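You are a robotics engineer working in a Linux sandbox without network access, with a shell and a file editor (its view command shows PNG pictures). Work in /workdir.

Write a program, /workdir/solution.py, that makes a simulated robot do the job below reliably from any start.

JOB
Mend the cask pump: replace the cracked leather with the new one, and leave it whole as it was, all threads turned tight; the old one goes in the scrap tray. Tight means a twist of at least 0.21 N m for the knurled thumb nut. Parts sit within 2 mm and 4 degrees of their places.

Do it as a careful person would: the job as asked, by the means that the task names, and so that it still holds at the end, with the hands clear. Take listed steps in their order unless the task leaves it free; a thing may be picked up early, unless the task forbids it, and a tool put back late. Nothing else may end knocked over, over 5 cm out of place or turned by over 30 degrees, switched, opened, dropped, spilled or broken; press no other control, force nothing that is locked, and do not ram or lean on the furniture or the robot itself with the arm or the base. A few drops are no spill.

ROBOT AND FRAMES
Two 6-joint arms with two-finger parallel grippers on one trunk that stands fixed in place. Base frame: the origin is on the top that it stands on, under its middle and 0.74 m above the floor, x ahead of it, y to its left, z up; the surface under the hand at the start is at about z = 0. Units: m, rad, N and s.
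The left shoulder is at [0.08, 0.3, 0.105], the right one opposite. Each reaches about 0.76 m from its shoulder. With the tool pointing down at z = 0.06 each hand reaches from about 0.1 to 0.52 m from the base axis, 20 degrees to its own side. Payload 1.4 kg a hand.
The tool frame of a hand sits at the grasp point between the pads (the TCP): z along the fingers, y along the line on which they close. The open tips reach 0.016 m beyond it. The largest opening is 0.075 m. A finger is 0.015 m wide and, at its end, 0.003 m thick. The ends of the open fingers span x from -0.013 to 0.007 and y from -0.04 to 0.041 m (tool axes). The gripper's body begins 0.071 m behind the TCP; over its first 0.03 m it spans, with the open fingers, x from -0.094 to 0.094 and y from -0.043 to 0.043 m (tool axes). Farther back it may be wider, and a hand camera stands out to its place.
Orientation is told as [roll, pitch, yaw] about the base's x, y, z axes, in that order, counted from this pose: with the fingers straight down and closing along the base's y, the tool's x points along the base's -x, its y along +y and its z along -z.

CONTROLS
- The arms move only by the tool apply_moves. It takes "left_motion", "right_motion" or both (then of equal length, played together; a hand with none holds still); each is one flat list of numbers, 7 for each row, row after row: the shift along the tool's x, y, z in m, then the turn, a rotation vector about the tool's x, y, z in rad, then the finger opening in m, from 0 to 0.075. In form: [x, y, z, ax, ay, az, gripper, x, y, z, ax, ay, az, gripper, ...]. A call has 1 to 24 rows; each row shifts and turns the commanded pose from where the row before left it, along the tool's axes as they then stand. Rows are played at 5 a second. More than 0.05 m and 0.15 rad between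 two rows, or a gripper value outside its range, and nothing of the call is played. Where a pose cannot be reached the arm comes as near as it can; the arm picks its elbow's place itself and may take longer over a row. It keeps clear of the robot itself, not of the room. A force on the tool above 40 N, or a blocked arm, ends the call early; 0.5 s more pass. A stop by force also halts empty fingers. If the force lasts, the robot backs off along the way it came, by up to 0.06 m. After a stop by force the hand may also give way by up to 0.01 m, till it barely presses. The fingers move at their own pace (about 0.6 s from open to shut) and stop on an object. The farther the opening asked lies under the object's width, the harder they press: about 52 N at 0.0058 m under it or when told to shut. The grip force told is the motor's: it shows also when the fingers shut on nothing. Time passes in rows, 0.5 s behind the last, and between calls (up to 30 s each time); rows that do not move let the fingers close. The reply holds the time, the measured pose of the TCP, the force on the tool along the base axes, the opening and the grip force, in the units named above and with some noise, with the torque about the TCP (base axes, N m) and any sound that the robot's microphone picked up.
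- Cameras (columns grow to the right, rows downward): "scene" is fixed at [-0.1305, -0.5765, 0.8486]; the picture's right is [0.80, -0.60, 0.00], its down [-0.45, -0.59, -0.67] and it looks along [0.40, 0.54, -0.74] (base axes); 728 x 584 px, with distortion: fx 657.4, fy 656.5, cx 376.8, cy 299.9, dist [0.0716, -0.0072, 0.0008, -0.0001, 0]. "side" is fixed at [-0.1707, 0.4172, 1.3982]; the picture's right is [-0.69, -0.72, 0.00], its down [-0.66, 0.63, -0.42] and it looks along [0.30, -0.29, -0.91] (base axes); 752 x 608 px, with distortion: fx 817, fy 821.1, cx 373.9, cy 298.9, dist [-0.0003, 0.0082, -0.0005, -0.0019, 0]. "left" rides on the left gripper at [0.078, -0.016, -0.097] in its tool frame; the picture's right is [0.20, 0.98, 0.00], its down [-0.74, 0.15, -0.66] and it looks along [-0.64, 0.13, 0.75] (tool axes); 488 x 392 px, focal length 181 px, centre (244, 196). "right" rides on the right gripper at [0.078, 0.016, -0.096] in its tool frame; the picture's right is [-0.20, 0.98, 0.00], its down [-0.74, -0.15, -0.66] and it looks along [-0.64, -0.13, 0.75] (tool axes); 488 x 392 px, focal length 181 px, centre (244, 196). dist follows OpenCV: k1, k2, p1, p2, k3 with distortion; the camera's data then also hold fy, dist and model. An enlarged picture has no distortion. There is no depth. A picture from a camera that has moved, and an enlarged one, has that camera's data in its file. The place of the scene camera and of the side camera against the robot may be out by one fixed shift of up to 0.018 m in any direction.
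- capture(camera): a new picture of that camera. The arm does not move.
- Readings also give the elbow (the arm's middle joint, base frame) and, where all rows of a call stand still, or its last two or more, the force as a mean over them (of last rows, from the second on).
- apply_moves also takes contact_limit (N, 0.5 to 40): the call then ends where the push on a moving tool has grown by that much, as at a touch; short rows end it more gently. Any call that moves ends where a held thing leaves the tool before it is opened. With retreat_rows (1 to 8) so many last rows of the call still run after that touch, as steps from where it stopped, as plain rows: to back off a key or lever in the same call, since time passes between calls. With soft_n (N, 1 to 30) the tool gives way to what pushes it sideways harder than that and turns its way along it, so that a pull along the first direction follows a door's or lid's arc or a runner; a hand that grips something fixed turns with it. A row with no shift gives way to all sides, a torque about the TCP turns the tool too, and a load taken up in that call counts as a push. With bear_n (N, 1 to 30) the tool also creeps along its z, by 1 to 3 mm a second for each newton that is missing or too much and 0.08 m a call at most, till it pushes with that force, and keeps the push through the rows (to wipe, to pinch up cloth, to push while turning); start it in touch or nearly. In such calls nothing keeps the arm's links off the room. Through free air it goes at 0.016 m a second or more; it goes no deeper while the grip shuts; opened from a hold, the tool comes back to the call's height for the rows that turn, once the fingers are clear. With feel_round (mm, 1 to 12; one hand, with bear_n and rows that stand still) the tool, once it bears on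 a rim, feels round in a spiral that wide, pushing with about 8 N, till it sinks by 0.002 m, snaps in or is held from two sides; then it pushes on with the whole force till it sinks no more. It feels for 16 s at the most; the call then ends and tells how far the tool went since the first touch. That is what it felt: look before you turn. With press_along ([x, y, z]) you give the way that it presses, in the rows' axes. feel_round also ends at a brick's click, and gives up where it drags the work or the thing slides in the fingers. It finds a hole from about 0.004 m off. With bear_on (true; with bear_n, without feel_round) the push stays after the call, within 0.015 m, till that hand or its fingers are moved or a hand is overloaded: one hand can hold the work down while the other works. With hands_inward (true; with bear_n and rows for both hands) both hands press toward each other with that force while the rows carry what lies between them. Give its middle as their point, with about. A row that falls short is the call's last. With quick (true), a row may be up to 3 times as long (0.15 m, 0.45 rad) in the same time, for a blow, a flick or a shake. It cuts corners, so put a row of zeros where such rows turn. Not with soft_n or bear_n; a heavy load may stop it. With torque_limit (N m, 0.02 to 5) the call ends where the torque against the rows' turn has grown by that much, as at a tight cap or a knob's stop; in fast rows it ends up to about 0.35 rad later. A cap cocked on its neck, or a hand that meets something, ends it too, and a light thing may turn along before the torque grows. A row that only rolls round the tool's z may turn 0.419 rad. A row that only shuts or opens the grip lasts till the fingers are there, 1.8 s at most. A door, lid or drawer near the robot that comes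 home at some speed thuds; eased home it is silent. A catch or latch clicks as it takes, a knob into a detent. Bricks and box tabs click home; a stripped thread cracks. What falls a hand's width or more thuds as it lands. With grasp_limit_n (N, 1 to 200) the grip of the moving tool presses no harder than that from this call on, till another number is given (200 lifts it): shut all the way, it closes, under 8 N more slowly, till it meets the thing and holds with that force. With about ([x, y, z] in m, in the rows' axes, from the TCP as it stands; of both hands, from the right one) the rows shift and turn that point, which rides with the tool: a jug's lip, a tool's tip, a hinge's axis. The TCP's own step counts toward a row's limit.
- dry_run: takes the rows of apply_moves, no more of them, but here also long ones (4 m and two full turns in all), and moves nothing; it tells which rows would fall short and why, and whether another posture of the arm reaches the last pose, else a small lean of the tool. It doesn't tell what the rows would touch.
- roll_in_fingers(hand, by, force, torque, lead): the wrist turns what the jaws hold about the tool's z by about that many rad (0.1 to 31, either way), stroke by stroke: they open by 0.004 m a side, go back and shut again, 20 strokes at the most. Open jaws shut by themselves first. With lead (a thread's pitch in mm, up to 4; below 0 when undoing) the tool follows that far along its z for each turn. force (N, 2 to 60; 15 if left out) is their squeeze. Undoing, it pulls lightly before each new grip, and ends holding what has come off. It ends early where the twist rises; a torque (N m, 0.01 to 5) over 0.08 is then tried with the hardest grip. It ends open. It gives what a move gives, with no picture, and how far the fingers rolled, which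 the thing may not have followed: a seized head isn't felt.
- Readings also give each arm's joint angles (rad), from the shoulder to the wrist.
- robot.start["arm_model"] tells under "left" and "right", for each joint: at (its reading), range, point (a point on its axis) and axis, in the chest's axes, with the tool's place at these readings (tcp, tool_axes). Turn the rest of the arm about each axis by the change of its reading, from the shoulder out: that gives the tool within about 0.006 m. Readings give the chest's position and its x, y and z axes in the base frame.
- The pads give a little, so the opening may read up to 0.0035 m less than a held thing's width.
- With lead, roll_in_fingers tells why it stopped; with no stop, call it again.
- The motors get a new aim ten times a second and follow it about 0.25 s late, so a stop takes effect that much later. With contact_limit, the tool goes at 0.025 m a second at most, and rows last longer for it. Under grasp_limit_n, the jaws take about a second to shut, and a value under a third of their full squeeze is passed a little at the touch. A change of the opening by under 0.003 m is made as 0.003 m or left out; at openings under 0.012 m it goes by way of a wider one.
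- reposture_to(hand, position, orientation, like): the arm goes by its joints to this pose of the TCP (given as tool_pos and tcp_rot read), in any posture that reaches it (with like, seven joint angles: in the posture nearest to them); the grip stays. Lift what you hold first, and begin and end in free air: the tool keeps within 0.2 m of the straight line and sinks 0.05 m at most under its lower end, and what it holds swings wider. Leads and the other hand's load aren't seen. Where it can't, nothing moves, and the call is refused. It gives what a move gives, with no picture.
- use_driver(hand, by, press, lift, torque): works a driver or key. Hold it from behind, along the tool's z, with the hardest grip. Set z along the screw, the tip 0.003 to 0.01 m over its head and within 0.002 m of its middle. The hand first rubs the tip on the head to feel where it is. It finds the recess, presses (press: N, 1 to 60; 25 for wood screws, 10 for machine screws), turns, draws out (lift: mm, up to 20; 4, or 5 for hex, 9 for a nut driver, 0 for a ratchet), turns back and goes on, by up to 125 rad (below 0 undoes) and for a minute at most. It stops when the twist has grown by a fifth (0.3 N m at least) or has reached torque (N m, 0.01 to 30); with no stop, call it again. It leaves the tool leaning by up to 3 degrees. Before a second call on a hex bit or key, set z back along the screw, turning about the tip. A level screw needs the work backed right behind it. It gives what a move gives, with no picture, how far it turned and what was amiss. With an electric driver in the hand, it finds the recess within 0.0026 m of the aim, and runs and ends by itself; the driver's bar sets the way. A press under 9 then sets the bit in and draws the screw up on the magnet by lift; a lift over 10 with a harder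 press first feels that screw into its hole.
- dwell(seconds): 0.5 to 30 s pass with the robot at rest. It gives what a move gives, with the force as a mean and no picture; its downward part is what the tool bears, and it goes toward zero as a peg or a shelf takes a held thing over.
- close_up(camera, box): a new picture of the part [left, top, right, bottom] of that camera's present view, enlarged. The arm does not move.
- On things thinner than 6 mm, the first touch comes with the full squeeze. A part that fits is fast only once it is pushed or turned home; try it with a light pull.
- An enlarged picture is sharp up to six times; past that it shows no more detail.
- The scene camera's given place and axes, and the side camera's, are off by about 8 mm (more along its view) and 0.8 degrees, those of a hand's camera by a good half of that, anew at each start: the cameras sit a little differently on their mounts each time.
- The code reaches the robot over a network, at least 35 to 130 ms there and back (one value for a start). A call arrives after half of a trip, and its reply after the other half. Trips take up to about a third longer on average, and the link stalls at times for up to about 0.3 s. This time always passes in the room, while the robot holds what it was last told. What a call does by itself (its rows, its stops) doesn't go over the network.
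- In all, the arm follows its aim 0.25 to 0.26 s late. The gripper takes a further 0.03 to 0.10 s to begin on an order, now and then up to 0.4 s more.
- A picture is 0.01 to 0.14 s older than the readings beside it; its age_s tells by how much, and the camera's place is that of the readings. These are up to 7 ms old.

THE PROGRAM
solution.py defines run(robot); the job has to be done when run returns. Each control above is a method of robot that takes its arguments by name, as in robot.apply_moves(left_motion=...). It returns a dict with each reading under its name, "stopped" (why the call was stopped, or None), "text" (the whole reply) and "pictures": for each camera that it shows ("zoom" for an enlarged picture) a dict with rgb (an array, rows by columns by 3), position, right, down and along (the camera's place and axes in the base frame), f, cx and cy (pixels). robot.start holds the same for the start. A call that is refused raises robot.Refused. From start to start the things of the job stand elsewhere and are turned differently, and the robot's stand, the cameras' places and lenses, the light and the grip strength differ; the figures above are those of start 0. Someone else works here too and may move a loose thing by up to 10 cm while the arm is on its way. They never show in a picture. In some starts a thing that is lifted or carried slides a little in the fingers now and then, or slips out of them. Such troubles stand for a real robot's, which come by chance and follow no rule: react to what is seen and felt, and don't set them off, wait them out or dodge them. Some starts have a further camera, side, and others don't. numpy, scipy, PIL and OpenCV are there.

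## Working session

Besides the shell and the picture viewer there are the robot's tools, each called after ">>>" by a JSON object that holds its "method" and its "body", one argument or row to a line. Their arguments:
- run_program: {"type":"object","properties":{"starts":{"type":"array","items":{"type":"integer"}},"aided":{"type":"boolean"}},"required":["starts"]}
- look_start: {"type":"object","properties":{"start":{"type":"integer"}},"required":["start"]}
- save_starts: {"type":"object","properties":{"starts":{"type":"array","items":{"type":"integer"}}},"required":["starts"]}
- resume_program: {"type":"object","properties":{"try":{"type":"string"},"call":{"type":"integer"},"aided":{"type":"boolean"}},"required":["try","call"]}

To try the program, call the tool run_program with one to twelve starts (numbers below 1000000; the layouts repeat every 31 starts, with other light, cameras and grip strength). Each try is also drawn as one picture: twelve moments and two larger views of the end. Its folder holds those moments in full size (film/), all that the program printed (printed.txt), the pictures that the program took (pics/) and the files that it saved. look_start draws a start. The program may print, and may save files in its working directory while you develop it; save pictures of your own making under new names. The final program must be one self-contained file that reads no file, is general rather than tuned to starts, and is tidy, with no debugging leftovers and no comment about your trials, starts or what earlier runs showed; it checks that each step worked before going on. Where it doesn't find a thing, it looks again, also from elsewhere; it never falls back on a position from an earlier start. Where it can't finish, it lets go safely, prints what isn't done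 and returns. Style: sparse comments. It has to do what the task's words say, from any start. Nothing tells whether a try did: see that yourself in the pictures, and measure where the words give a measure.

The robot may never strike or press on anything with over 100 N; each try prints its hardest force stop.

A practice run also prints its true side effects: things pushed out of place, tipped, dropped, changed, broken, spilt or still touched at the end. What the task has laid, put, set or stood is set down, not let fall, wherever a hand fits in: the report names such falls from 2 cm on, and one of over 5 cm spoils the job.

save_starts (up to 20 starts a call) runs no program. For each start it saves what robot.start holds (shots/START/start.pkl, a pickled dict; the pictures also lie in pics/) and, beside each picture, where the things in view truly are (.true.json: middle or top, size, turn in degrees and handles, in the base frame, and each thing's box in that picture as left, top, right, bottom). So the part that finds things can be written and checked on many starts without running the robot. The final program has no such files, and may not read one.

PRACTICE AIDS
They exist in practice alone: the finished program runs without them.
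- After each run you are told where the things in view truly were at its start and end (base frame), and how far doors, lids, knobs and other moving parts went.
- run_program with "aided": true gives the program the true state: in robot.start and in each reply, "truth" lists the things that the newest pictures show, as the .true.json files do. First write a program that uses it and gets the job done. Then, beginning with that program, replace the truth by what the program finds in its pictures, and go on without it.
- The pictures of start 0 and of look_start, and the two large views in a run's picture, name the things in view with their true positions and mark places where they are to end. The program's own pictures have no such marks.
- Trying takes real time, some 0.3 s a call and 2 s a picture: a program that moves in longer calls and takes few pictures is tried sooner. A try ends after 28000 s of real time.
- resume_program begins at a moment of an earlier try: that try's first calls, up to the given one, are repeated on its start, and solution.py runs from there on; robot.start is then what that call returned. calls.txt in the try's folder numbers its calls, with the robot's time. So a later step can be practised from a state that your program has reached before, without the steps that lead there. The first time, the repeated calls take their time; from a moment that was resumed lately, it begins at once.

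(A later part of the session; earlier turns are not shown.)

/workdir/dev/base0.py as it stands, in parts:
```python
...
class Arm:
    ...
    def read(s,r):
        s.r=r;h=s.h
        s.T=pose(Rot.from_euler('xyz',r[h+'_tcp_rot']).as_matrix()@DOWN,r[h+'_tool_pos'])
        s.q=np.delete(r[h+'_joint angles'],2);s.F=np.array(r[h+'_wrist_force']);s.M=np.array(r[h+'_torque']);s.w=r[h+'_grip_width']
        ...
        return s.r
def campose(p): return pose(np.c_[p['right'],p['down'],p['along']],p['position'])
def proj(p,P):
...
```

View /workdir/dev/m.png

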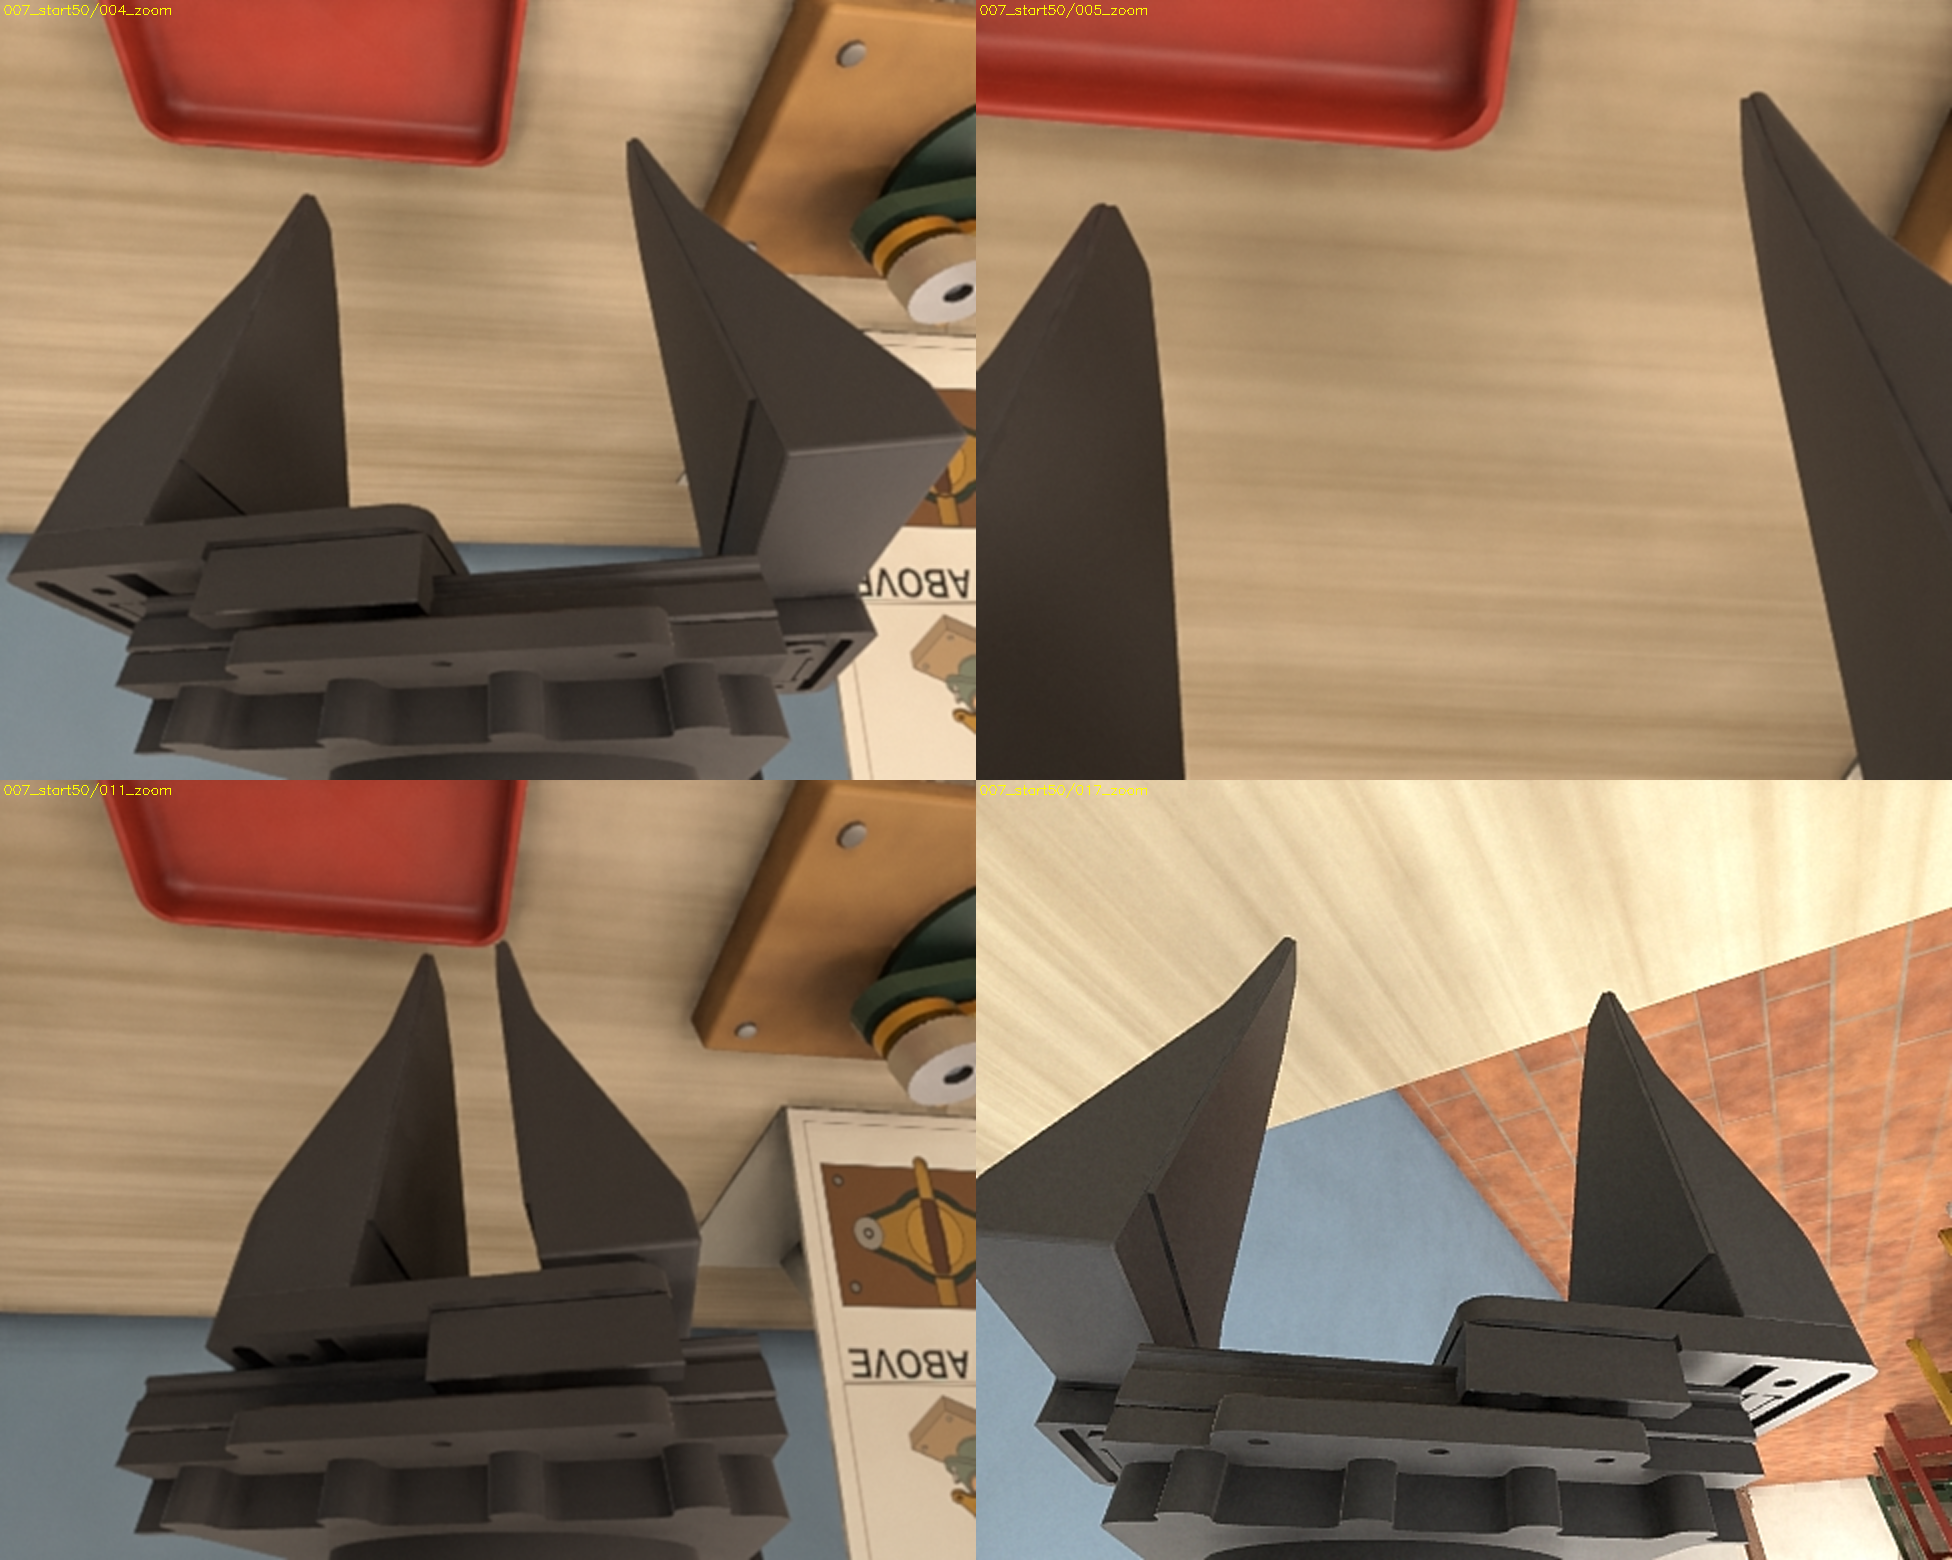

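```bash
cd /workdir; mkdir -p src; cat > src/a_geom.py <<'E'
"""Mends the cask pump: nuts off, barrel off, leathers swapped, barrel on, nuts tight."""
from itertools import product

import cv2
import numpy as np
from scipy.linalg import block_diag
from scipy.spatial import ConvexHull
from scipy.spatial.transform import Rotation

MM = 0.001
DEG = np.pi / 180
UP = np.array([0.0, 0.0, 1.0])
DOWN = np.diag([-1.0, 1.0, -1.0])


class Trouble(Exception):
    """A step could not be done."""


# ---------------------------------------------------------------- poses

def rot(v):
    return cv2.Rodrigues(np.array(v, float))[0]


def rotvec(R):
    v = np.array([R[2, 1] - R[1, 2], R[0, 2] - R[2, 0], R[1, 0] - R[0, 1]]) / 2
    s, c = norm(v), (R[0, 0] + R[1, 1] + R[2, 2] - 1) / 2
    if c < -0.9:
        return Rotation.from_matrix(R[:3, :3]).as_rotvec()
    return v if s < 1e-9 else v * np.arctan2(s, c) / s


def norm(v):
    return float(np.sqrt(np.dot(v, v)))


def pose(R=None, p=(0, 0, 0)):
    T = np.eye(4)
    if R is not None:
        T[:3, :3] = R[:3, :3]
    T[:3, 3] = p
    return T


def shift(x=0.0, y=0.0, z=0.0):
    return pose(p=(x, y, z))


def spin(angle):
    return pose(rot(UP * angle))


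def nudge(x):
    return pose(rot(x[3:6]), x[:3])


def inv(T):
    return pose(T[:3, :3].T, -T[:3, :3].T @ T[:3, 3])


def apply(T, points):
    return np.asarray(points) @ T[:3, :3].T + T[:3, 3]


def gap(A, B):
    """Shift and turn from pose A to pose B, along the outer axes."""
    return np.concatenate([B[:3, 3] - A[:3, 3], rotvec(B[:3, :3] @ A[:3, :3].T)])


def moved(T, x):
    return pose(rot(x[3:6]) @ T[:3, :3], T[:3, 3] + x[:3])


def heading(v):
    return float(np.arctan2(v[1], v[0]))


def wrap(angle):
    return (angle + np.pi) % (2 * np.pi) - np.pi


def lean(T):
    return float(np.arccos(np.clip(T[2, 2], -1, 1)))


def spread(*sigmas):
    return np.diag(np.square(np.hstack(sigmas), dtype=float))

E
cat > src/b_vision.py <<'E'

# ---------------------------------------------------------------- fitting shapes to pictures

COLOURS = {
    "table": (185, 158, 120), "board": (160, 103, 52), "green": (45, 56, 42), "brass": (170, 116, 28),
    "steel": (145, 130, 115), "leather": (200, 122, 58), "cracked": (70, 45, 28), "hand": (58, 52, 48),
    "handle": (105, 62, 35), "tray": (160, 50, 35), "hole": (40, 34, 28),
}
LOOKS = list(COLOURS)


def tint(rgb):
    """Brightness and two hues, as logarithms, so that differences don't depend on the light."""
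    r, g, b = np.moveaxis(np.log(np.asarray(rgb, np.float32) + 14), -1, 0)
    return np.stack([0.12 * r + 0.2 * g + 0.03 * b, 1.6 * (r - g), g - b], -1)


TINTS = tint(list(COLOURS.values()))


class Solid:
    """A convex piece of one colour; `traced` tells whether its outline is exact enough to fit."""

    def __init__(self, points, look, traced=True):
        self.points = np.asarray(points, float) * MM
        self.look, self.traced = LOOKS.index(look), traced
        hull = ConvexHull(self.points)
        _, first, face = np.unique(np.round(hull.equations, 5) + 0.0, axis=0,
                                   return_index=True, return_inverse=True)
        self.planes, face = hull.equations[first], face.ravel()
        edges = np.vstack([np.c_[np.delete(hull.simplices, k, 1), face, face[hull.neighbors[:, k]]]
                           for k in range(3)])
        self.edges = edges[edges[:, 2] < edges[:, 3]]
        self.middle = (self.points.min(0) + self.points.max(0)) / 2
        self.radius = np.linalg.norm(self.points - self.middle, axis=1).max()

    def hit(self, eye, rays):
        far = np.full(len(rays), np.inf)
        to = self.middle - eye
        near = np.flatnonzero(to @ to - (rays @ to) ** 2 < self.radius ** 2)
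        if len(near):
            slope = rays[near] @ self.planes[:, :3].T + 1e-12
            t = -(self.planes[:, :3] @ eye + self.planes[:, 3]) / slope
            enter, leave = np.where(slope < 0, t, -1).max(1), np.where(slope > 0, t, 99).min(1)
            far[near] = np.where((enter < leave) & (enter > 0), enter, np.inf)
        return far

    def rim(self, eye):
        facing = self.planes[:, :3] @ eye + self.planes[:, 3] > 0
        return self.edges[facing[self.edges[:, 2]] != facing[self.edges[:, 3]], :2]


class Picture:
    def __init__(self, data):
        self.rgb, self.f = np.asarray(data["rgb"]), float(data["f"])
        self.centre = np.array([data["cx"], data["cy"]], float) - 0.5
        if data.get("dist") is not None:
            lens = np.array([[self.f, 0, self.centre[0]], [0, data["fy"], self.centre[1]], [0, 0, 1]])
            plain = lens.copy()
            plain[1, 1] = self.f
            self.rgb = cv2.undistort(self.rgb, lens, np.array(data["dist"], float), None, plain)
        axes = Rotation.from_matrix(np.c_[data["right"], data["down"], data["along"]]).as_matrix()
        self.told = pose(axes, data["position"])
        self.size = np.array(self.rgb.shape[1::-1])
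        self.smooth = cv2.GaussianBlur(self.rgb.astype(np.float32), (0, 0), 0.7)
        self.tints = tint(self.smooth)

    def project(self, X):
        return X[..., :2] / np.maximum(X[..., 2:], 0.005) * self.f + self.centre

    def rays(self, uv):
        d = np.c_[(uv - self.centre) / self.f, np.ones(len(uv))]
        return d / np.linalg.norm(d, axis=1, keepdims=True)

    def shows(self, uv, margin=3):
        return ((uv > margin) & (uv < self.size - 1 - margin)).all(-1)


def sample(image, uv):
    return cv2.remap(image, uv.astype(np.float32), None, cv2.INTER_LINEAR, borderMode=cv2.BORDER_REPLICATE)


def cast(scene, rays):
    """Distance and colour of what each ray meets first. A scene lists (solids, pose in the camera)."""
    far, look = np.full(len(rays), np.inf), np.zeros(len(rays), int)
    for solids, T in scene:
        eye, local = inv(T)[:3, 3], rays @ T[:3, :3]
        for solid in solids:
            t = solid.hit(eye, local)
            look[t < far] = solid.look
            far = np.minimum(far, t)
    return far, look


class Outline:
    """Points on the visible borders between colours of a scene's first `count` things."""

    def __init__(self, picture, scene, count, spacing=4.0):
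        parts = [np.zeros((0, 12))]
        for k, (solids, T) in enumerate(scene[:count]):
            eye = inv(T)[:3, 3]
            for j, solid in enumerate(solids):
                if solid.traced:
                    points = self.trace(picture, solid, T, eye, spacing)
                    parts.append(np.c_[points, np.tile([k, j, solid.look], (len(points), 1)), np.zeros(len(points))])
        rows = np.vstack(parts)
        X, normal = rows[:, :3], rows[:, 3:5]
        uv, own = picture.project(X), rows[:, 10].astype(int)
        probes = np.vstack([uv + d * normal for d in (-2, -0.3, 0.3, 2)])
        far, look = (a.reshape(4, -1) for a in cast(scene, picture.rays(probes)))
        distance = np.linalg.norm(X, axis=1)
        slack = distance / picture.f * 1.5
        keep = (look[0] == own) & (look[1] == own) & (look[2] != own) & (look[3] == look[2])
        keep &= (far[2] > distance - slack) & (far[1] > distance - 0.01)
        self.rows = rows[keep]
        self.picture, self.X, self.uv, self.normal = picture, X[keep], uv[keep], normal[keep]
        self.thing, self.solid = rows[keep, 8].astype(int), rows[keep, 9].astype(int)
        self.inner, self.outer = own[keep], look[2][keep]
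        step = TINTS[self.outer] - TINTS[self.inner]
        self.step = step / np.square(step).sum(1, keepdims=True)

    @staticmethod
    def trace(picture, solid, T, eye, spacing):
        V = apply(T, solid.points)
        ends = solid.rim(eye)
        ends = ends[(V[ends, 2] > 0.01).all(1)]
        uv = picture.project(V)
        along = uv[ends[:, 1]] - uv[ends[:, 0]]
        length = np.linalg.norm(along, axis=1) + 1e-9
        total = np.cumsum(length)
        if not len(total):
            return np.zeros((0, 8))
        at = np.arange(spacing / 2, min(total[-1], 20000), min(spacing, max(total[-1] / 16, 1)))
        e = np.searchsorted(total, at)
        t = 1 - (total[e] - at) / length[e]
        A, B = V[ends[e, 0]], V[ends[e, 1]]
        t = t * A[:, 2] / (t * A[:, 2] + (1 - t) * B[:, 2])
        X = A + t[:, None] * (B - A)
        plane = np.cross(A, B)
        normal = -plane[:, :2] * np.sign(plane @ V.mean(0))[:, None]
        normal /= np.linalg.norm(normal, axis=1, keepdims=True) + 1e-15
        return np.c_[X, normal, ends[e], t][picture.shows(picture.project(X))]

    def flow(self, twists):
        """How the points move in the picture with each unknown; twists: thing x unknown x 6."""
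        w = twists[self.thing]
        dX = w[..., :3] + np.cross(w[..., 3:], self.X[:, None])
        X = self.X[:, None]
        return self.picture.f * (dX[..., :2] - X[..., :2] / X[..., 2:] * dX[..., 2:]) / X[..., 2:]

    def measure(self, reach):
        """Offset along each normal to the best matching border, and how well it matches."""
        if not len(self.uv):
            return np.zeros(0), np.zeros(0)
        k = np.arange(-reach - 3, reach + 3.1, 0.5)
        line = self.uv[:, None] + k[:, None] * self.normal[:, None]
        side = self.normal[:, None, ::-1] * [1, -1]
        rgb = sum(sample(self.picture.smooth, line + s * side) for s in (-1.2, 0, 1.2)) / 3
        tints = tint(rgb)
        match = np.einsum("nkc,nc->nk", tints[:, 8:] - tints[:, :-8], self.step)
        sharp = np.linalg.norm(rgb[:, 2:] - rgb[:, :-2], axis=2)
        before, here, after, k = sharp[:, 2:-4], sharp[:, 3:-3], sharp[:, 4:-2], k[4:-4]
        score = np.clip(match, 0, 0.8) + 0.1 * np.clip(match, 0, 2)
        score *= (here >= before) & (here >= after)
        best = (score * np.exp(-0.5 * (k / (reach + 1)) ** 2)).argmax(1)
        at = np.arange(len(best)), best
        fine = 0.25 * (after - before)[at] / np.maximum((2 * here - before - after)[at], 1e-6)
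        return k[best] + np.clip(fine, -0.5, 0.5), np.clip((score[at] - 0.1) / 0.4, 0, 1)


def twists_of(build, x, count):
    here = [T for _, T in build(x)[:count]]
    out = np.zeros((count, len(x), 6))
    for i, dx in enumerate(np.eye(len(x)) * 1e-5):
        for k, (_, T) in enumerate(build(x + dx)[:count]):
            out[k, i] = gap(np.eye(4), T @ inv(here[k])) / 1e-5
    return out


def search(picture, build, prior, count):
    """Rough fit: draws guesses from the prior and narrows in on those whose outline lies on borders."""
    rng = np.random.default_rng(0)
    x = np.zeros(len(prior))
    line = Outline(picture, build(x), count)
    if len(line.uv) < 12:
        return x
    some = rng.permutation(len(line.uv))[:200]
    flow = line.flow(twists_of(build, x, count))[some]
    weights = (line.normal[some, :, None] * line.step[some, None]).astype(np.float32)
    root = np.linalg.cholesky(prior)
    flow = np.einsum("nic,ij->njc", flow, root)
    gram = np.einsum("nic,njc->ij", flow, flow) / len(some)
    flow = flow.transpose(1, 0, 2).reshape(len(x), -1)
    guesses = rng.normal(size=(2000, len(x))) * 1.2
    blur = np.clip(np.sqrt(np.trace(gram)) / 6, 1.2, 6)
    for _ in range(5):
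        soft = cv2.GaussianBlur(picture.tints, (0, 0), blur)
        uv = line.uv[some] + (guesses @ flow).reshape(len(guesses), -1, 2)
        match = sum(np.einsum("gnc,nc->gn", sample(cv2.Sobel(soft, -1, 1 - a, a), uv), weights[:, a])
                    for a in (0, 1)) * blur * 2.5 / 8
        score = np.clip(match, -0.1, 0.6).mean(1) - 0.001 * np.square(guesses).sum(1)
        best = guesses[np.argsort(-score)[:30]]
        jitter = np.linalg.cholesky(np.linalg.inv(gram / blur ** 2 + 3 * np.eye(len(x))))
        guesses = np.vstack([best, np.repeat(best, 20, 0) + rng.normal(size=(600, len(x))) @ jitter.T * 0.7])
        blur = max(blur * 0.7, 1.0)
    return root @ best[0]


class Fit:
    """Finds x so that the scene build(x) lies on the picture; x is near 0 with covariance `prior`."""

    def __init__(self, picture, build, prior, count=1, rough=True):
        x = search(picture, build, prior, count) if rough else np.zeros(len(prior))
        firm = np.linalg.inv(prior)
        for reach in (7, 4, 2.5, 2):
            self.scene = build(x)
            line = Outline(picture, self.scene, count)
            offset, good = line.measure(reach)
            J = np.einsum("nic,nc->ni", line.flow(twists_of(build, x, count)), line.normal)
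            dx = np.zeros(len(x))
            for scale in np.geomspace(reach / 2, max(reach / 6, 0.5), 6):
                weight = good / (1 + ((offset - J @ dx) / scale) ** 2) / (2.0 + scale) ** 2
                self.information = J.T @ (J * weight[:, None])
                dx = np.linalg.solve(self.information + firm, J.T @ (weight * offset) - firm @ x)
            x = x + dx
        self.x, self.line, self.miss = x, line, offset - J @ dx
        self.cov = np.linalg.inv(self.information + firm)
        self.hits = (good > 0.2) & (np.abs(self.miss) < 1.3)
        self.scene = build(x)

    def quality(self, thing=0, least=20):
        """The share of a thing's outline that was found."""
        own = self.line.thing == thing
        return self.hits[own].sum() / max(own.sum(), least)

E
cat > dev/pm.py <<'E'
import sys,pickle,glob,time,json
for f in ('a_geom','b_vision'): exec(open(f'/workdir/src/{f}.py').read())
np.set_printoptions(precision=3,suppress=True,linewidth=170)
def lathe(rings,x=0,y=0,n=32):
    a=np.arange(n)*2*np.pi/n
    return np.vstack([np.c_[x+r*np.cos(a),y+r*np.sin(a),np.full(n,z)] for r,z in rings])
def lying(rings,z,n=16):
    P=lathe(rings,n=n); return np.c_[P[:,2],P[:,1],P[:,0]+z]
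G=dict(bx=60,by=100,bz=22,br=2.5,sx=45,sy=85,sr=5,sr2=3.5,sz=25,fr=42,fz=26,gz0=60,gz1=70,gr=15,gx=38,rr=35,rz=74,
  dr=35,dz0=75,dz1=80,er=13,wx=30,wx2=8,cr=24,kr=27,kz0=178,kz1=187,kz2=192,hz=218,hr=9.5,hr2=7.5,hl=33,nr=14,nz0=84,nz1=97,ncr=11,hole=4.5,spz=160,spr=6.5,spx=64,spz0=135)
def pump(g):
    g=type('G',(),g);S=[]
    e=g.br
    c=[(e*np.cos(t),e*np.sin(t)) for t in np.radians([0,30,60,85])]
    S.append((np.vstack([lathe([(r,g.bz-e+z) for r,z in c]+[(r,e-z) for r,z in c],i*(g.bx-e),j*(g.by-e),12) for i in(-1,1) for j in(-1,1)]),'board',True))
    for i in(-1,1):
        for j in(-1,1): S.append((lathe([(g.sr,g.bz),(g.sr2,g.sz)],i*g.sx,j*g.sy,16),'steel',True))
    S.append((lathe([(g.fr,g.bz),(g.fr,g.fz)],n=48),'green',True))
    S.append((lathe([(g.fr-3,g.fz),(22,38)]),'green',False))
    S.append((lathe([(22,30),(22,g.gz0)]),'green',False))
    S.append((np.vstack([lathe([(g.gr,g.gz0),(g.gr,g.gz1)],0,j*64,16) for j in(-1,1)]+[[(i*g.gx,0,z) for i in(-1,1) for z in(g.gz0,g.gz1)]]),'green',True))
    S.append((lathe([(g.rr,g.gz1),(g.rr,g.rz)]),'green',False))
    S.append((lying([(8,20),(8,60)],45),'brass',False))
    S.append((lathe([(g.dr,g.dz0),(g.dr,g.dz1)],n=48),'brass',True))
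    for j in(-1,1):
        S.append((lathe([(g.er,g.dz0),(g.er,g.dz1)],0,j*64),'brass',True))
        S.append(([(i*x,j*y,z) for i in(-1,1) for x,y in((g.wx,15),(g.wx2,56)) for z in(g.dz0,g.dz1)],'brass',True))
        S.append((lathe([(g.nr,g.nz0),(g.nr,g.nz1)],0,j*64),'steel',True))
        S.append((lathe([(g.ncr,g.dz1),(g.ncr,g.nz0)],0,j*64),'steel',False))
        S.append((lathe([(g.hole,g.nz1-.1),(g.hole,g.nz1+.05)],0,j*64,16),'hole',True))
    S.append((lathe([(g.cr,g.dz1),(g.cr,g.kz0)]),'brass',True))
    S.append((lathe([(g.kr,g.kz0),(g.kr,g.kz1),(12,g.kz2)]),'brass',True))
    S.append((lathe([(3.5,190),(3.5,215)],n=12),'steel',False))
    S.append((lying([(g.hr2,-g.hl),(g.hr,-10),(g.hr,10),(g.hr2,g.hl)],g.hz),'handle',True))
    S.append((lying([(g.spr,-20),(g.spr,-46)],g.spz),'brass',True))
    S.append((np.vstack([lying([(g.spr,-46),(g.spr-1,-56)],g.spz),lathe([(g.spr,g.spz-10),(g.spr,g.spz0)],-g.spx,0,12)]),'brass',False))
    return S
def draw(f,scale=1,flip=False):
    l=f.line;im=cv2.resize(l.picture.rgb[:,:,::-1].copy(),None,fx=scale,fy=scale,interpolation=cv2.INTER_CUBIC)
    for uv,h in zip(l.uv,f.hits):
        cv2.circle(im,tuple(int(v) for v in np.round(((uv+.5)*scale-.5)*8)),8,(0,255,0) if h else (255,0,255),-1,cv2.LINE_AA,3)
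    return im[::-1,::-1].copy() if flip else im
def sheet(ims,cols,w,name='dev/m.png',labels=None):
    ims=[cv2.resize(i,(w,int(w*.8)),interpolation=cv2.INTER_AREA) for i in ims]
    if labels:
        for i,l in zip(ims,labels): cv2.putText(i,str(l),(3,15),0,0.5,(0,255,255),1)
    while len(ims)%cols: ims.append(ims[0]*0)
    cv2.imwrite('/workdir/'+name,np.vstack([np.hstack(ims[i:i+cols]) for i in range(0,len(ims),cols)]))
E
cat > dev/t1.py <<'E'
exec(open('dev/pm.py').read())
B=[Solid(*s) for s in pump(G)]
C,log=pickle.load(open('runs/006_start30/log.pkl','rb'))
ims=[]
for i in (0,1,3,11,15,27):
    l=log[i];p=Picture(l.get('zoom',l['pic']))
    t=time.time()
    pr=spread([.006]*3,[.01]*3) if i<6 else spread([.007]*3,[.03]*3)
    f=Fit(p,lambda x:[(B,inv(p.told@nudge(x))@shift(*C))],pr)
    print(i,f.x[:3]*1000,f.x[3:]/DEG,f.quality(),len(f.hits),time.time()-t)
    ims.append(draw(f,2,i>5))
sheet(ims,3,660)
E
python3 dev/t1.py
```

```text
0 [ 0.418  1.508 12.516] [ 0.051 -0.293  0.179] 0.6867816091954023 696 0.1954972743988037
1 [-3.696  2.426  5.941] [ 0.074 -0.108  0.149] 0.5033482142857143 896 0.23548340797424316
3 [ 5.78  -0.648  4.795] [ 0.009 -0.126  0.189] 0.7532467532467533 770 0.17789888381958008
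11 [12.01  -4.818 -1.844] [-0.542 -2.083  0.314] 0.4602368866328257 591 0.11757969856262207
15 [ 9.456 -5.283  0.495] [ 0.544 -1.504 -0.322] 0.5477272727272727 440 0.12046313285827637
27 [-1.434 -4.067  5.138] [-0.836  0.265 -0.084] 0.6732851985559567 554 0.14577484130859375
```

View /workdir/dev/m.png

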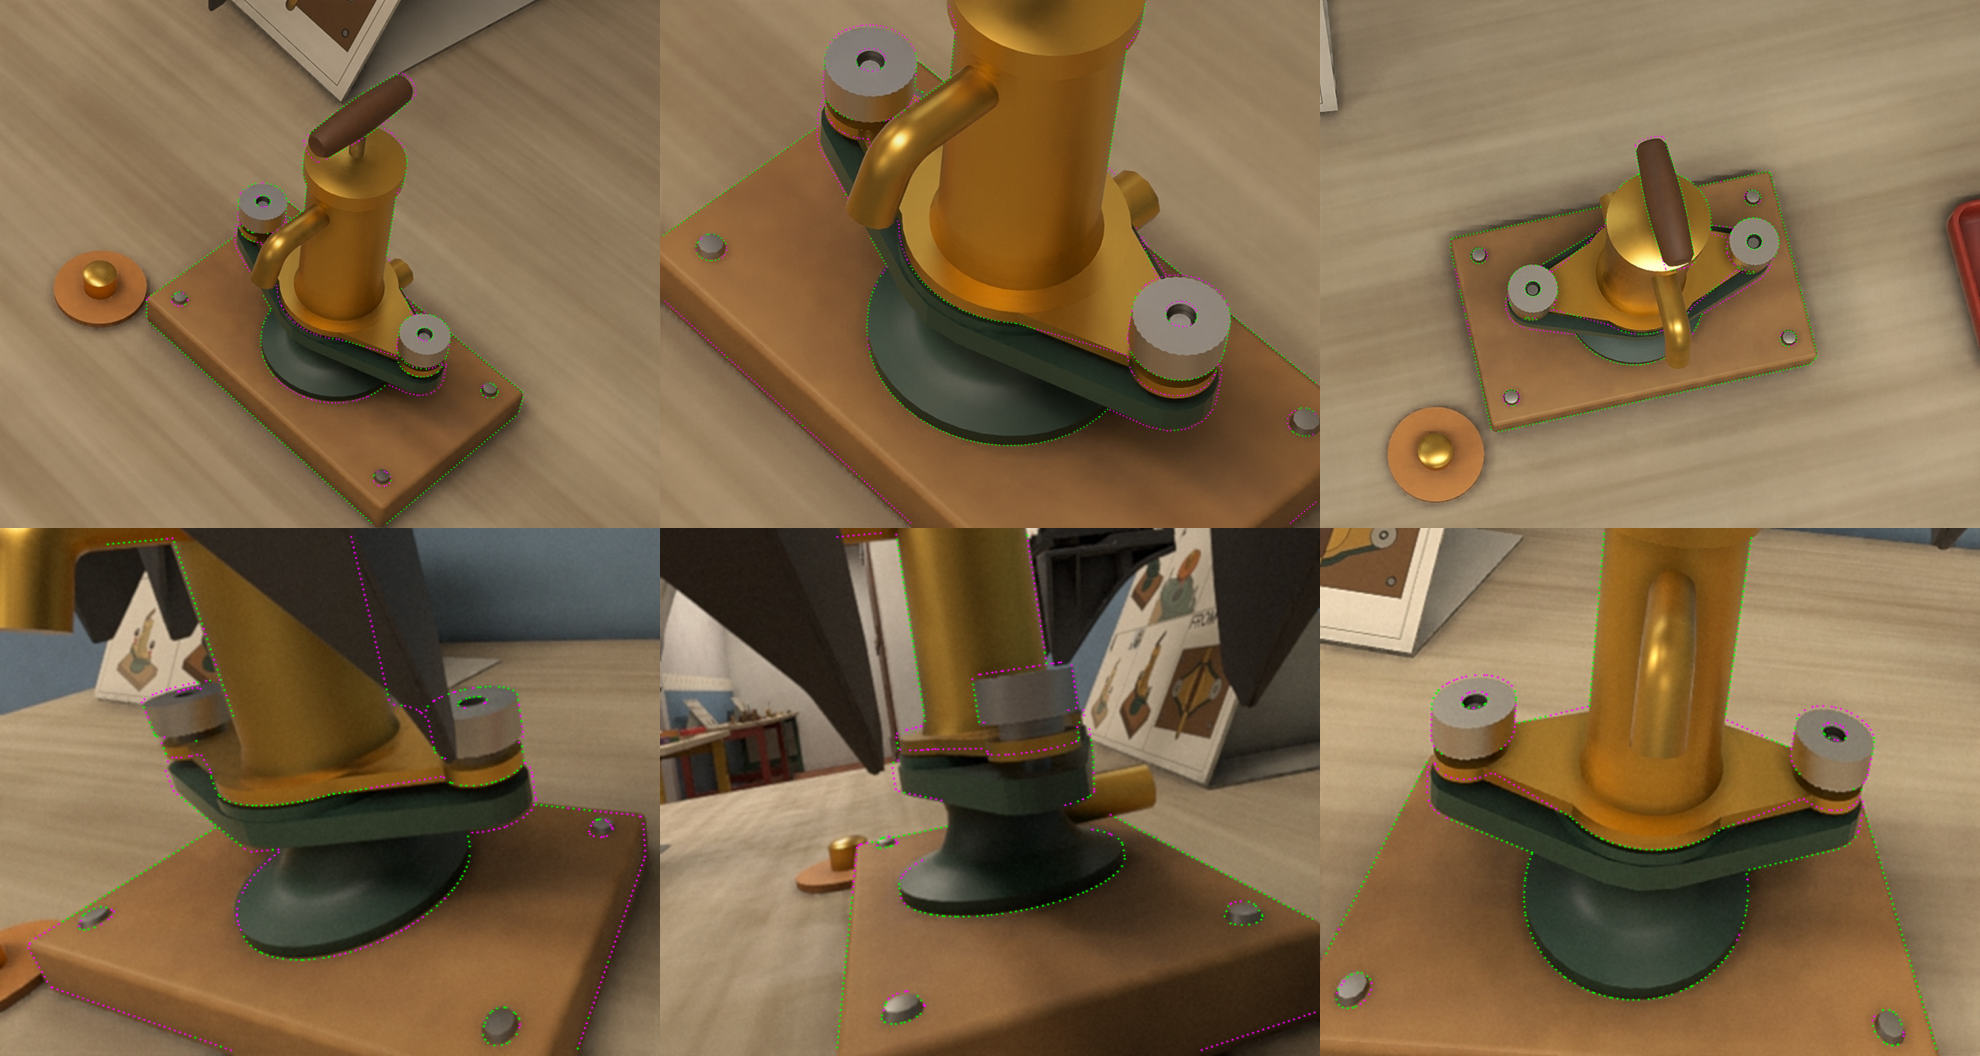

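```bash
cd /workdir; cat >> dev/pm.py <<'E'
def ba(G,free,make,views,rounds=(6,5,4,3,2.5,2,2),gs=3.0,verbose=True):
    """views: dict(pic,T0 (cam from body),prior,x,extra(scene),key,group). body pose = inv(nudge(x))@T0"""
    G=dict(G);G0=dict(G);n=len(free)
    groups={}
    for i,v in enumerate(views): groups.setdefault(v.get('group',i),[]).append(v)
    for reach in rounds:
        cache={};data=[]
        for gr in groups.values():
            A=[]
            for v in gr:
                key=v.get('key')
                if key not in cache:
                    raw=make(G,key);S=[Solid(*s) for s in raw]
                    D=[make({**G,k:G[k]+.01},key) for k in free]
                    cache[key]=S,[np.stack([(np.array(d[j][0],float)-np.array(raw[j][0],float))/.01*MM for d in D],1) for j in range(len(S))]
                S,dV=cache[key]
                build=lambda x:[(S,inv(nudge(x))@v['T0'])]+v.get('extra',[])
                x=gr[0]['x'];sc=build(x);l=Outline(v['pic'],sc,1);off,good=l.measure(reach)
                J=np.einsum('nic,nc->ni',l.flow(twists_of(build,x,1)),l.normal)
                dX=np.zeros((len(off),n,3))
                for j in set(l.solid):
                    m=l.solid==j;r=l.rows[m];t=r[:,7,None,None]
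                    dX[m]=((1-t)*dV[j][r[:,5].astype(int)]+t*dV[j][r[:,6].astype(int)])@sc[0][1][:3,:3].T
                X=l.X[:,None];Jg=np.einsum('nic,nc->ni',l.picture.f*(dX[...,:2]-X[...,:2]/X[...,2:]*dX[...,2:])/X[...,2:],l.normal)
                A.append((J,Jg,off,good));v['line']=l;v['off']=off;v['good']=good
            data.append([np.concatenate(a) for a in zip(*A)])
        dg=np.zeros(n);dxs=[np.zeros(6) for _ in data]
        for scale in np.geomspace(reach/2,max(reach/6,.5),6):
            H=np.eye(n)/gs**2;b=-H@np.array([G[k]-G0[k] for k in free]);back=[]
            for (J,Jg,off,good),dx,gr in zip(data,dxs,groups.values()):
                w=good/(1+((off-J@dx-Jg@dg)/scale)**2)/4;F=np.linalg.inv(gr[0]['prior'])
                Hi=np.linalg.inv(J.T@(J*w[:,None])+F);E=J.T@(Jg*w[:,None]);bi=J.T@(w*off)-F@gr[0]['x']
                H+=Jg.T@(Jg*w[:,None])-E.T@Hi@E;b+=Jg.T@(w*off)-E.T@Hi@bi;back.append((Hi,E,bi))
            dg=np.linalg.solve(H,b);dxs=[Hi@(bi-E@dg) for Hi,E,bi in back]
        for k,d in zip(free,dg): G[k]+=d
        for gr,dx in zip(groups.values(),dxs):
            x=gr[0]['x']+dx
            for v in gr: v['x']=x
        allo=np.concatenate([d[2] for d in data]);allg=np.concatenate([d[3] for d in data])
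        if verbose: print(reach,'hit',np.mean((abs(allo)<1.3)&(allg>.2)).round(3),'mad',np.median(abs(allo[allg>.2])).round(3))
    print({k:round(float(G[k]),2) for k in free})
    return G
class V:
    def __init__(s,v): s.line=v['line'];s.hits=(abs(v['off'])<1.3)&(v['good']>.2)
FG=dict(x0=2,x1=5,x2=8,x3=8,z0=16,z1=-8,z2=-45,z3=-54,t0=3,t1=6,t2=21,t3=21,b0=-12,b1=-31,b2=-58,zb=16,gap=0)
def hand(g,key):
    g=type('G',(),g);S=[];side,w=key
    for s in(-1,1):
        y=lambda t:s*(w/2+g.gap+t)
        L=[[(g.x0,y(0),g.z0),(g.x0,y(g.t0),g.z0),(g.b0,y(0),g.zb),(g.b0,y(2),g.zb)],
           [(g.x1,y(0),g.z1),(g.x1,y(g.t1),g.z1),(g.b1,y(0),g.z1),(g.b1,y(g.t1),g.z1)],
           [(g.x2,y(0),g.z2),(g.x2,y(g.t2),g.z2),(g.b2,y(0),g.z2),(g.b2,y(g.t2),g.z2)],
           [(g.x3,y(0),g.z3),(g.x3,y(g.t3),g.z3),(-90,y(0),g.z3),(-90,y(g.t3),g.z3)]]
        for k in range(3): S.append((L[k]+L[k+1],'hand',k<2))
    S.append((list(product((-94,8),(-44,44),(-52,-85))),'hand',False))
    return S
def mount(side):
    z=np.array([-0.6423,0.1333*side,0.7548]);z/=norm(z)
    x=np.array([0.2032*side,0.9791,0]);x-=z*(x@z);x/=norm(x)
    return pose(np.c_[x,np.cross(z,x),z],[0.0782,-0.0162*side,-0.0973])
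E
cat > dev/t2.py <<'E'
exec(open('dev/pm.py').read())
views=[];M={1:[],-1:[]}
for f in sorted(glob.glob('runs/007*/log.pkl')):
    log=pickle.load(open(f,'rb'))
    for i,l in enumerate(log):
        side=1 if l['cam']=='left' else -1;key=(side,round(l['w']*1000,1))
        for k in ('pic','zoom'):
            p=Picture(l[k]);M[side].append(gap(mount(side),inv(l['T'])@p.told))
            pr=spread([.003]*3,[.005]*3)
            if i%3==0 and k=='pic':
                S=[Solid(*s) for s in hand(FG,key)]
                x=Fit(p,lambda x:[(S,inv(mount(side)@nudge(x)))],pr*2).x
            views.append(dict(pic=p,T0=inv(mount(side)),prior=pr,x=x,key=key,group=(f,side)))
for s in M: print(np.mean(M[s],0)*1000,np.std(M[s],0)*1000)
print(sorted(set(v['key'][1] for v in views)))
g=ba(FG,[k for k in FG if k not in('x3','z3','t3')],hand,views,rounds=(12,10,8,6,5,4,3,2,2,2))
X=np.array([v['x'] for v in views[::6]])*1000;print(X.mean(0),X.std(0));print(X[:6])
sheet([draw(V(views[i]),2) for i in (0,3,5,6,8,11)],3,660)
E
python3 dev/t2.py
```

```text
[ 0.09  -0.009  0.173 -0.215 -0.891  0.588] [0.512 0.438 0.36  0.877 0.787 1.359]
[-0.023 -0.058 -0.032  0.075 -0.739  0.018] [0.451 0.322 0.161 0.906 0.929 1.48 ]
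[14.8, 14.9, 15.0, 15.1, 15.2, 44.8, 44.9, 45.0, 45.1, 74.9, 75.0, 75.1, 75.2]
12 hit 0.336 mad 2.149
10 hit 0.814 mad 0.371
8 hit 0.855 mad 0.301
6 hit 0.865 mad 0.265
5 hit 0.87 mad 0.244
4 hit 0.87 mad 0.232
3 hit 0.871 mad 0.218
2 hit 0.87 mad 0.205
2 hit 0.868 mad 0.199
2 hit 0.868 mad 0.199
{'x0': 4.76, 'x1': 5.17, 'x2': 5.21, 'z0': 15.06, 'z1': -12.67, 'z2': -50.19, 't0': 2.7, 't1': 7.43, 't2': 23.08, 'b0': -7.5, 'b1': -28.76, 'b2': -51.54, 'zb': 15.25, 'gap': 0.24}
[ 0.787  0.047  0.679  0.13  -0.632  0.213] [2.287 2.53  5.463 5.388 4.078 5.251]
[[  0.252   0.068  10.368   5.239  -2.866  -1.467]
 [  2.932  -5.117   1.596   2.501  -2.446   9.035]
 [  2.841  -2.669  -1.157  -1.435   4.413   0.887]
 [ -1.591   0.425   3.241  -0.439 -10.816  -3.518]
 [  0.084  -1.358  -8.538   1.472   1.506  -7.773]
 [ -1.95   -2.634   4.894  -2.918  -6.117  -0.796]]
```

View /workdir/dev/m.png

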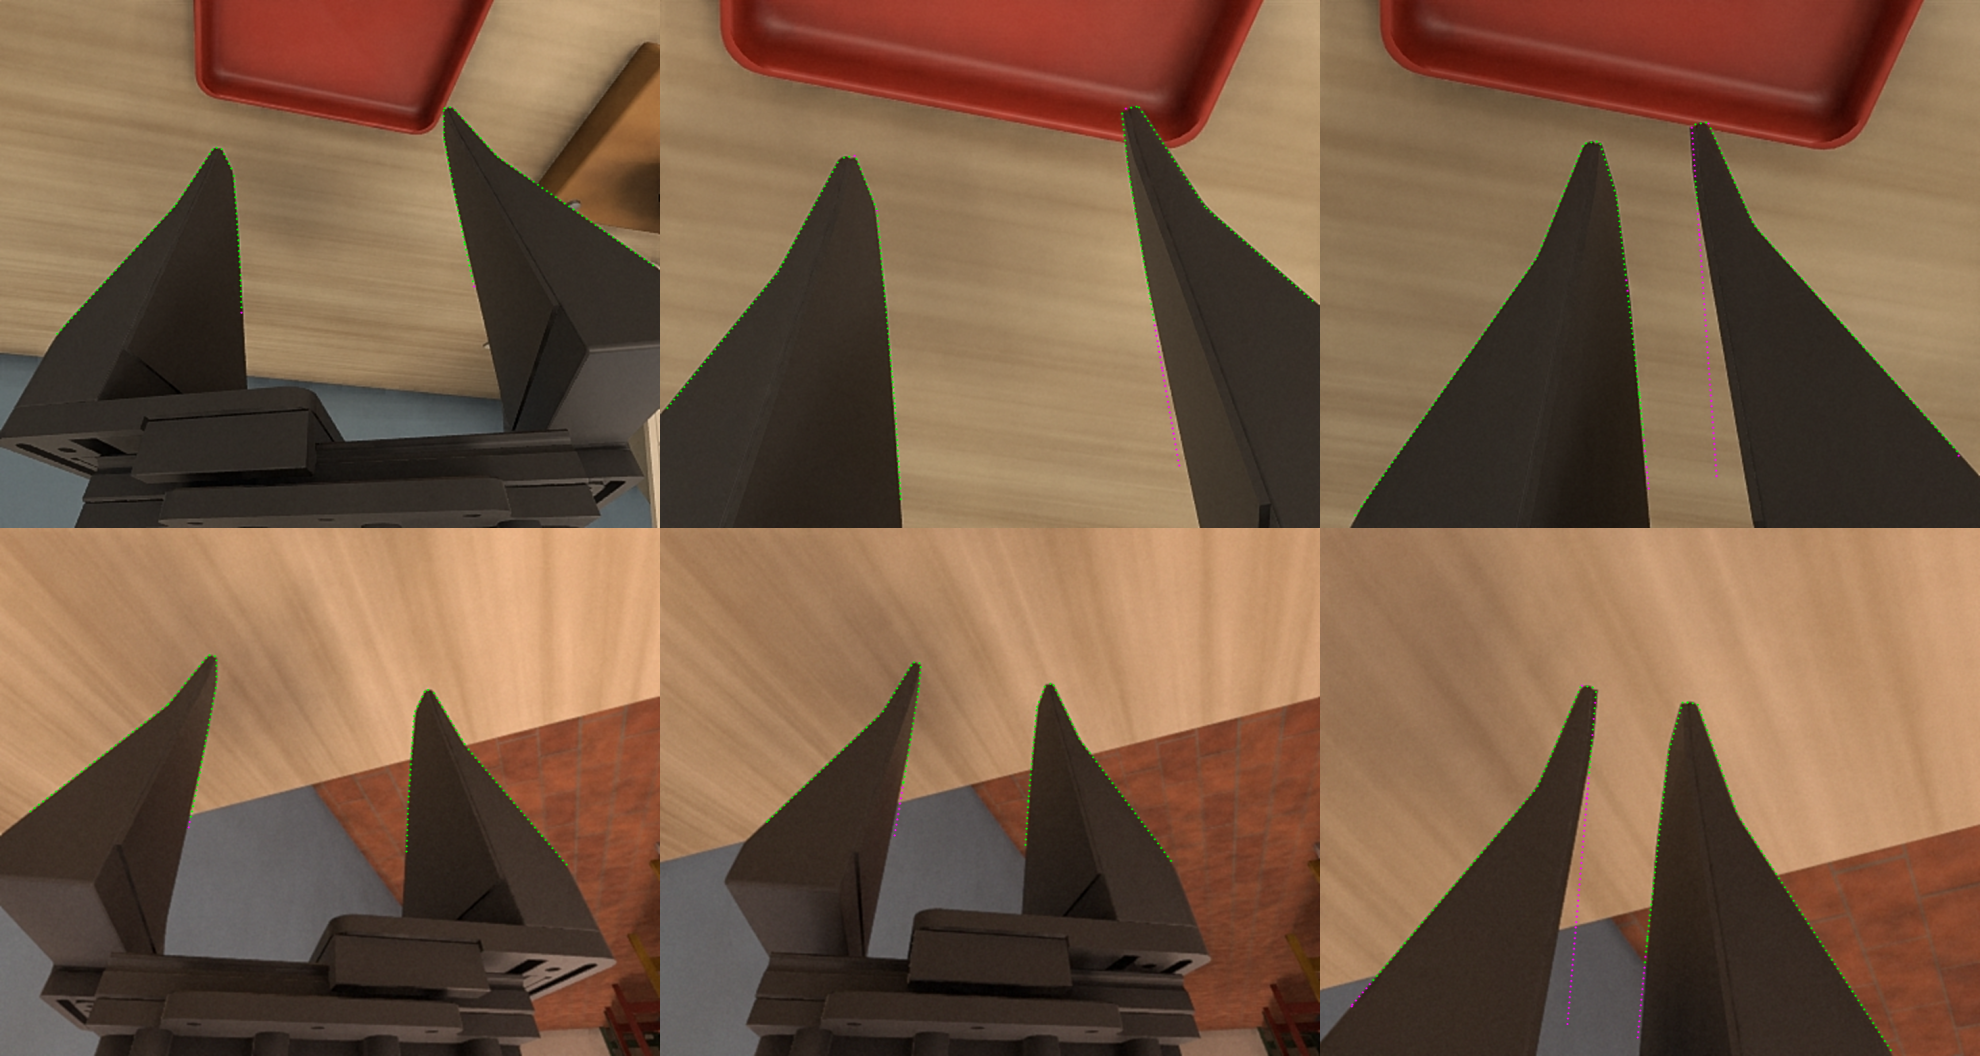

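```bash
cd /workdir; python3 - <<'E'
s=open('dev/pm.py').read()
a=s.index('FG=dict');b=s.index('def mount')
s=s[:a]+'''FG=dict(x0=4.76,x1=5.17,x2=5.2,x3=5.5,z0=15,z1=-12.7,z2=-50,z3=-62,t0=2.9,t1=7.6,t2=23.3,t3=24,b0=-7.5,b1=-30,b2=-62,zb=15.2,g0=0,gs=4)
def hand(g,key):
    g=type('G',(),g);S=[];side,w=key
    for s in(-1,1):
        y=lambda t:s*(w/2+t)
        i=lambda z:y(g.g0+g.gs*(15-z)/100)
        L=[[(g.x0,i(g.z0),g.z0),(g.x0,y(g.t0),g.z0),(g.b0,i(g.zb),g.zb),(g.b0,y(g.t0),g.zb)],
           [(g.x1,i(g.z1),g.z1),(g.x1,y(g.t1),g.z1),(g.b1,i(g.z1),g.z1),(g.b1,y(g.t1),g.z1)],
           [(g.x2,i(g.z2),g.z2),(g.x2,y(g.t2),g.z2),(g.b2,i(g.z2),g.z2),(g.b2,y(g.t2),g.z2)],
           [(g.x3,i(g.z3),g.z3),(g.x3,y(g.t3),g.z3),(-90,i(g.z3),g.z3),(-90,y(g.t3),g.z3)]]
        for k in range(3): S.append((L[k]+L[k+1],'hand',k<2))
    S.append((list(product((-94,5),(-44,44),(-60,-90))),'hand',False))
    return S
'''+s[b:]
open('dev/pm.py','w').write(s)
E
python3 dev/t2.py | tail -9
```

```text
2 hit 0.944 mad 0.186
{'x0': 5.7, 'x1': 5.68, 'x2': 5.65, 'z0': 13.74, 'z1': -12.96, 'z2': -49.54, 't0': 2.85, 't1': 7.64, 't2': 22.96, 'b0': -7.39, 'b1': -30.96, 'b2': -61.59, 'zb': 11.64, 'g0': -0.47, 'gs': 5.23}
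[ 0.765 -0.132  0.142 -0.006 -0.484  0.125] [2.267 2.54  5.461 5.447 4.183 5.607]
[[  0.231  -0.1     9.708   4.843  -3.816  -1.911]
 [  3.047  -5.316   0.897   1.79   -2.346   9.979]
 [  2.732  -2.851  -1.615  -1.392   4.046  -0.245]
 [ -1.495   0.266   2.73   -0.297 -10.332  -2.261]
 [ -0.103  -1.566  -9.027   1.186   1.761  -9.05 ]
 [ -1.887  -2.838   4.402  -3.242  -5.381   0.212]]
```

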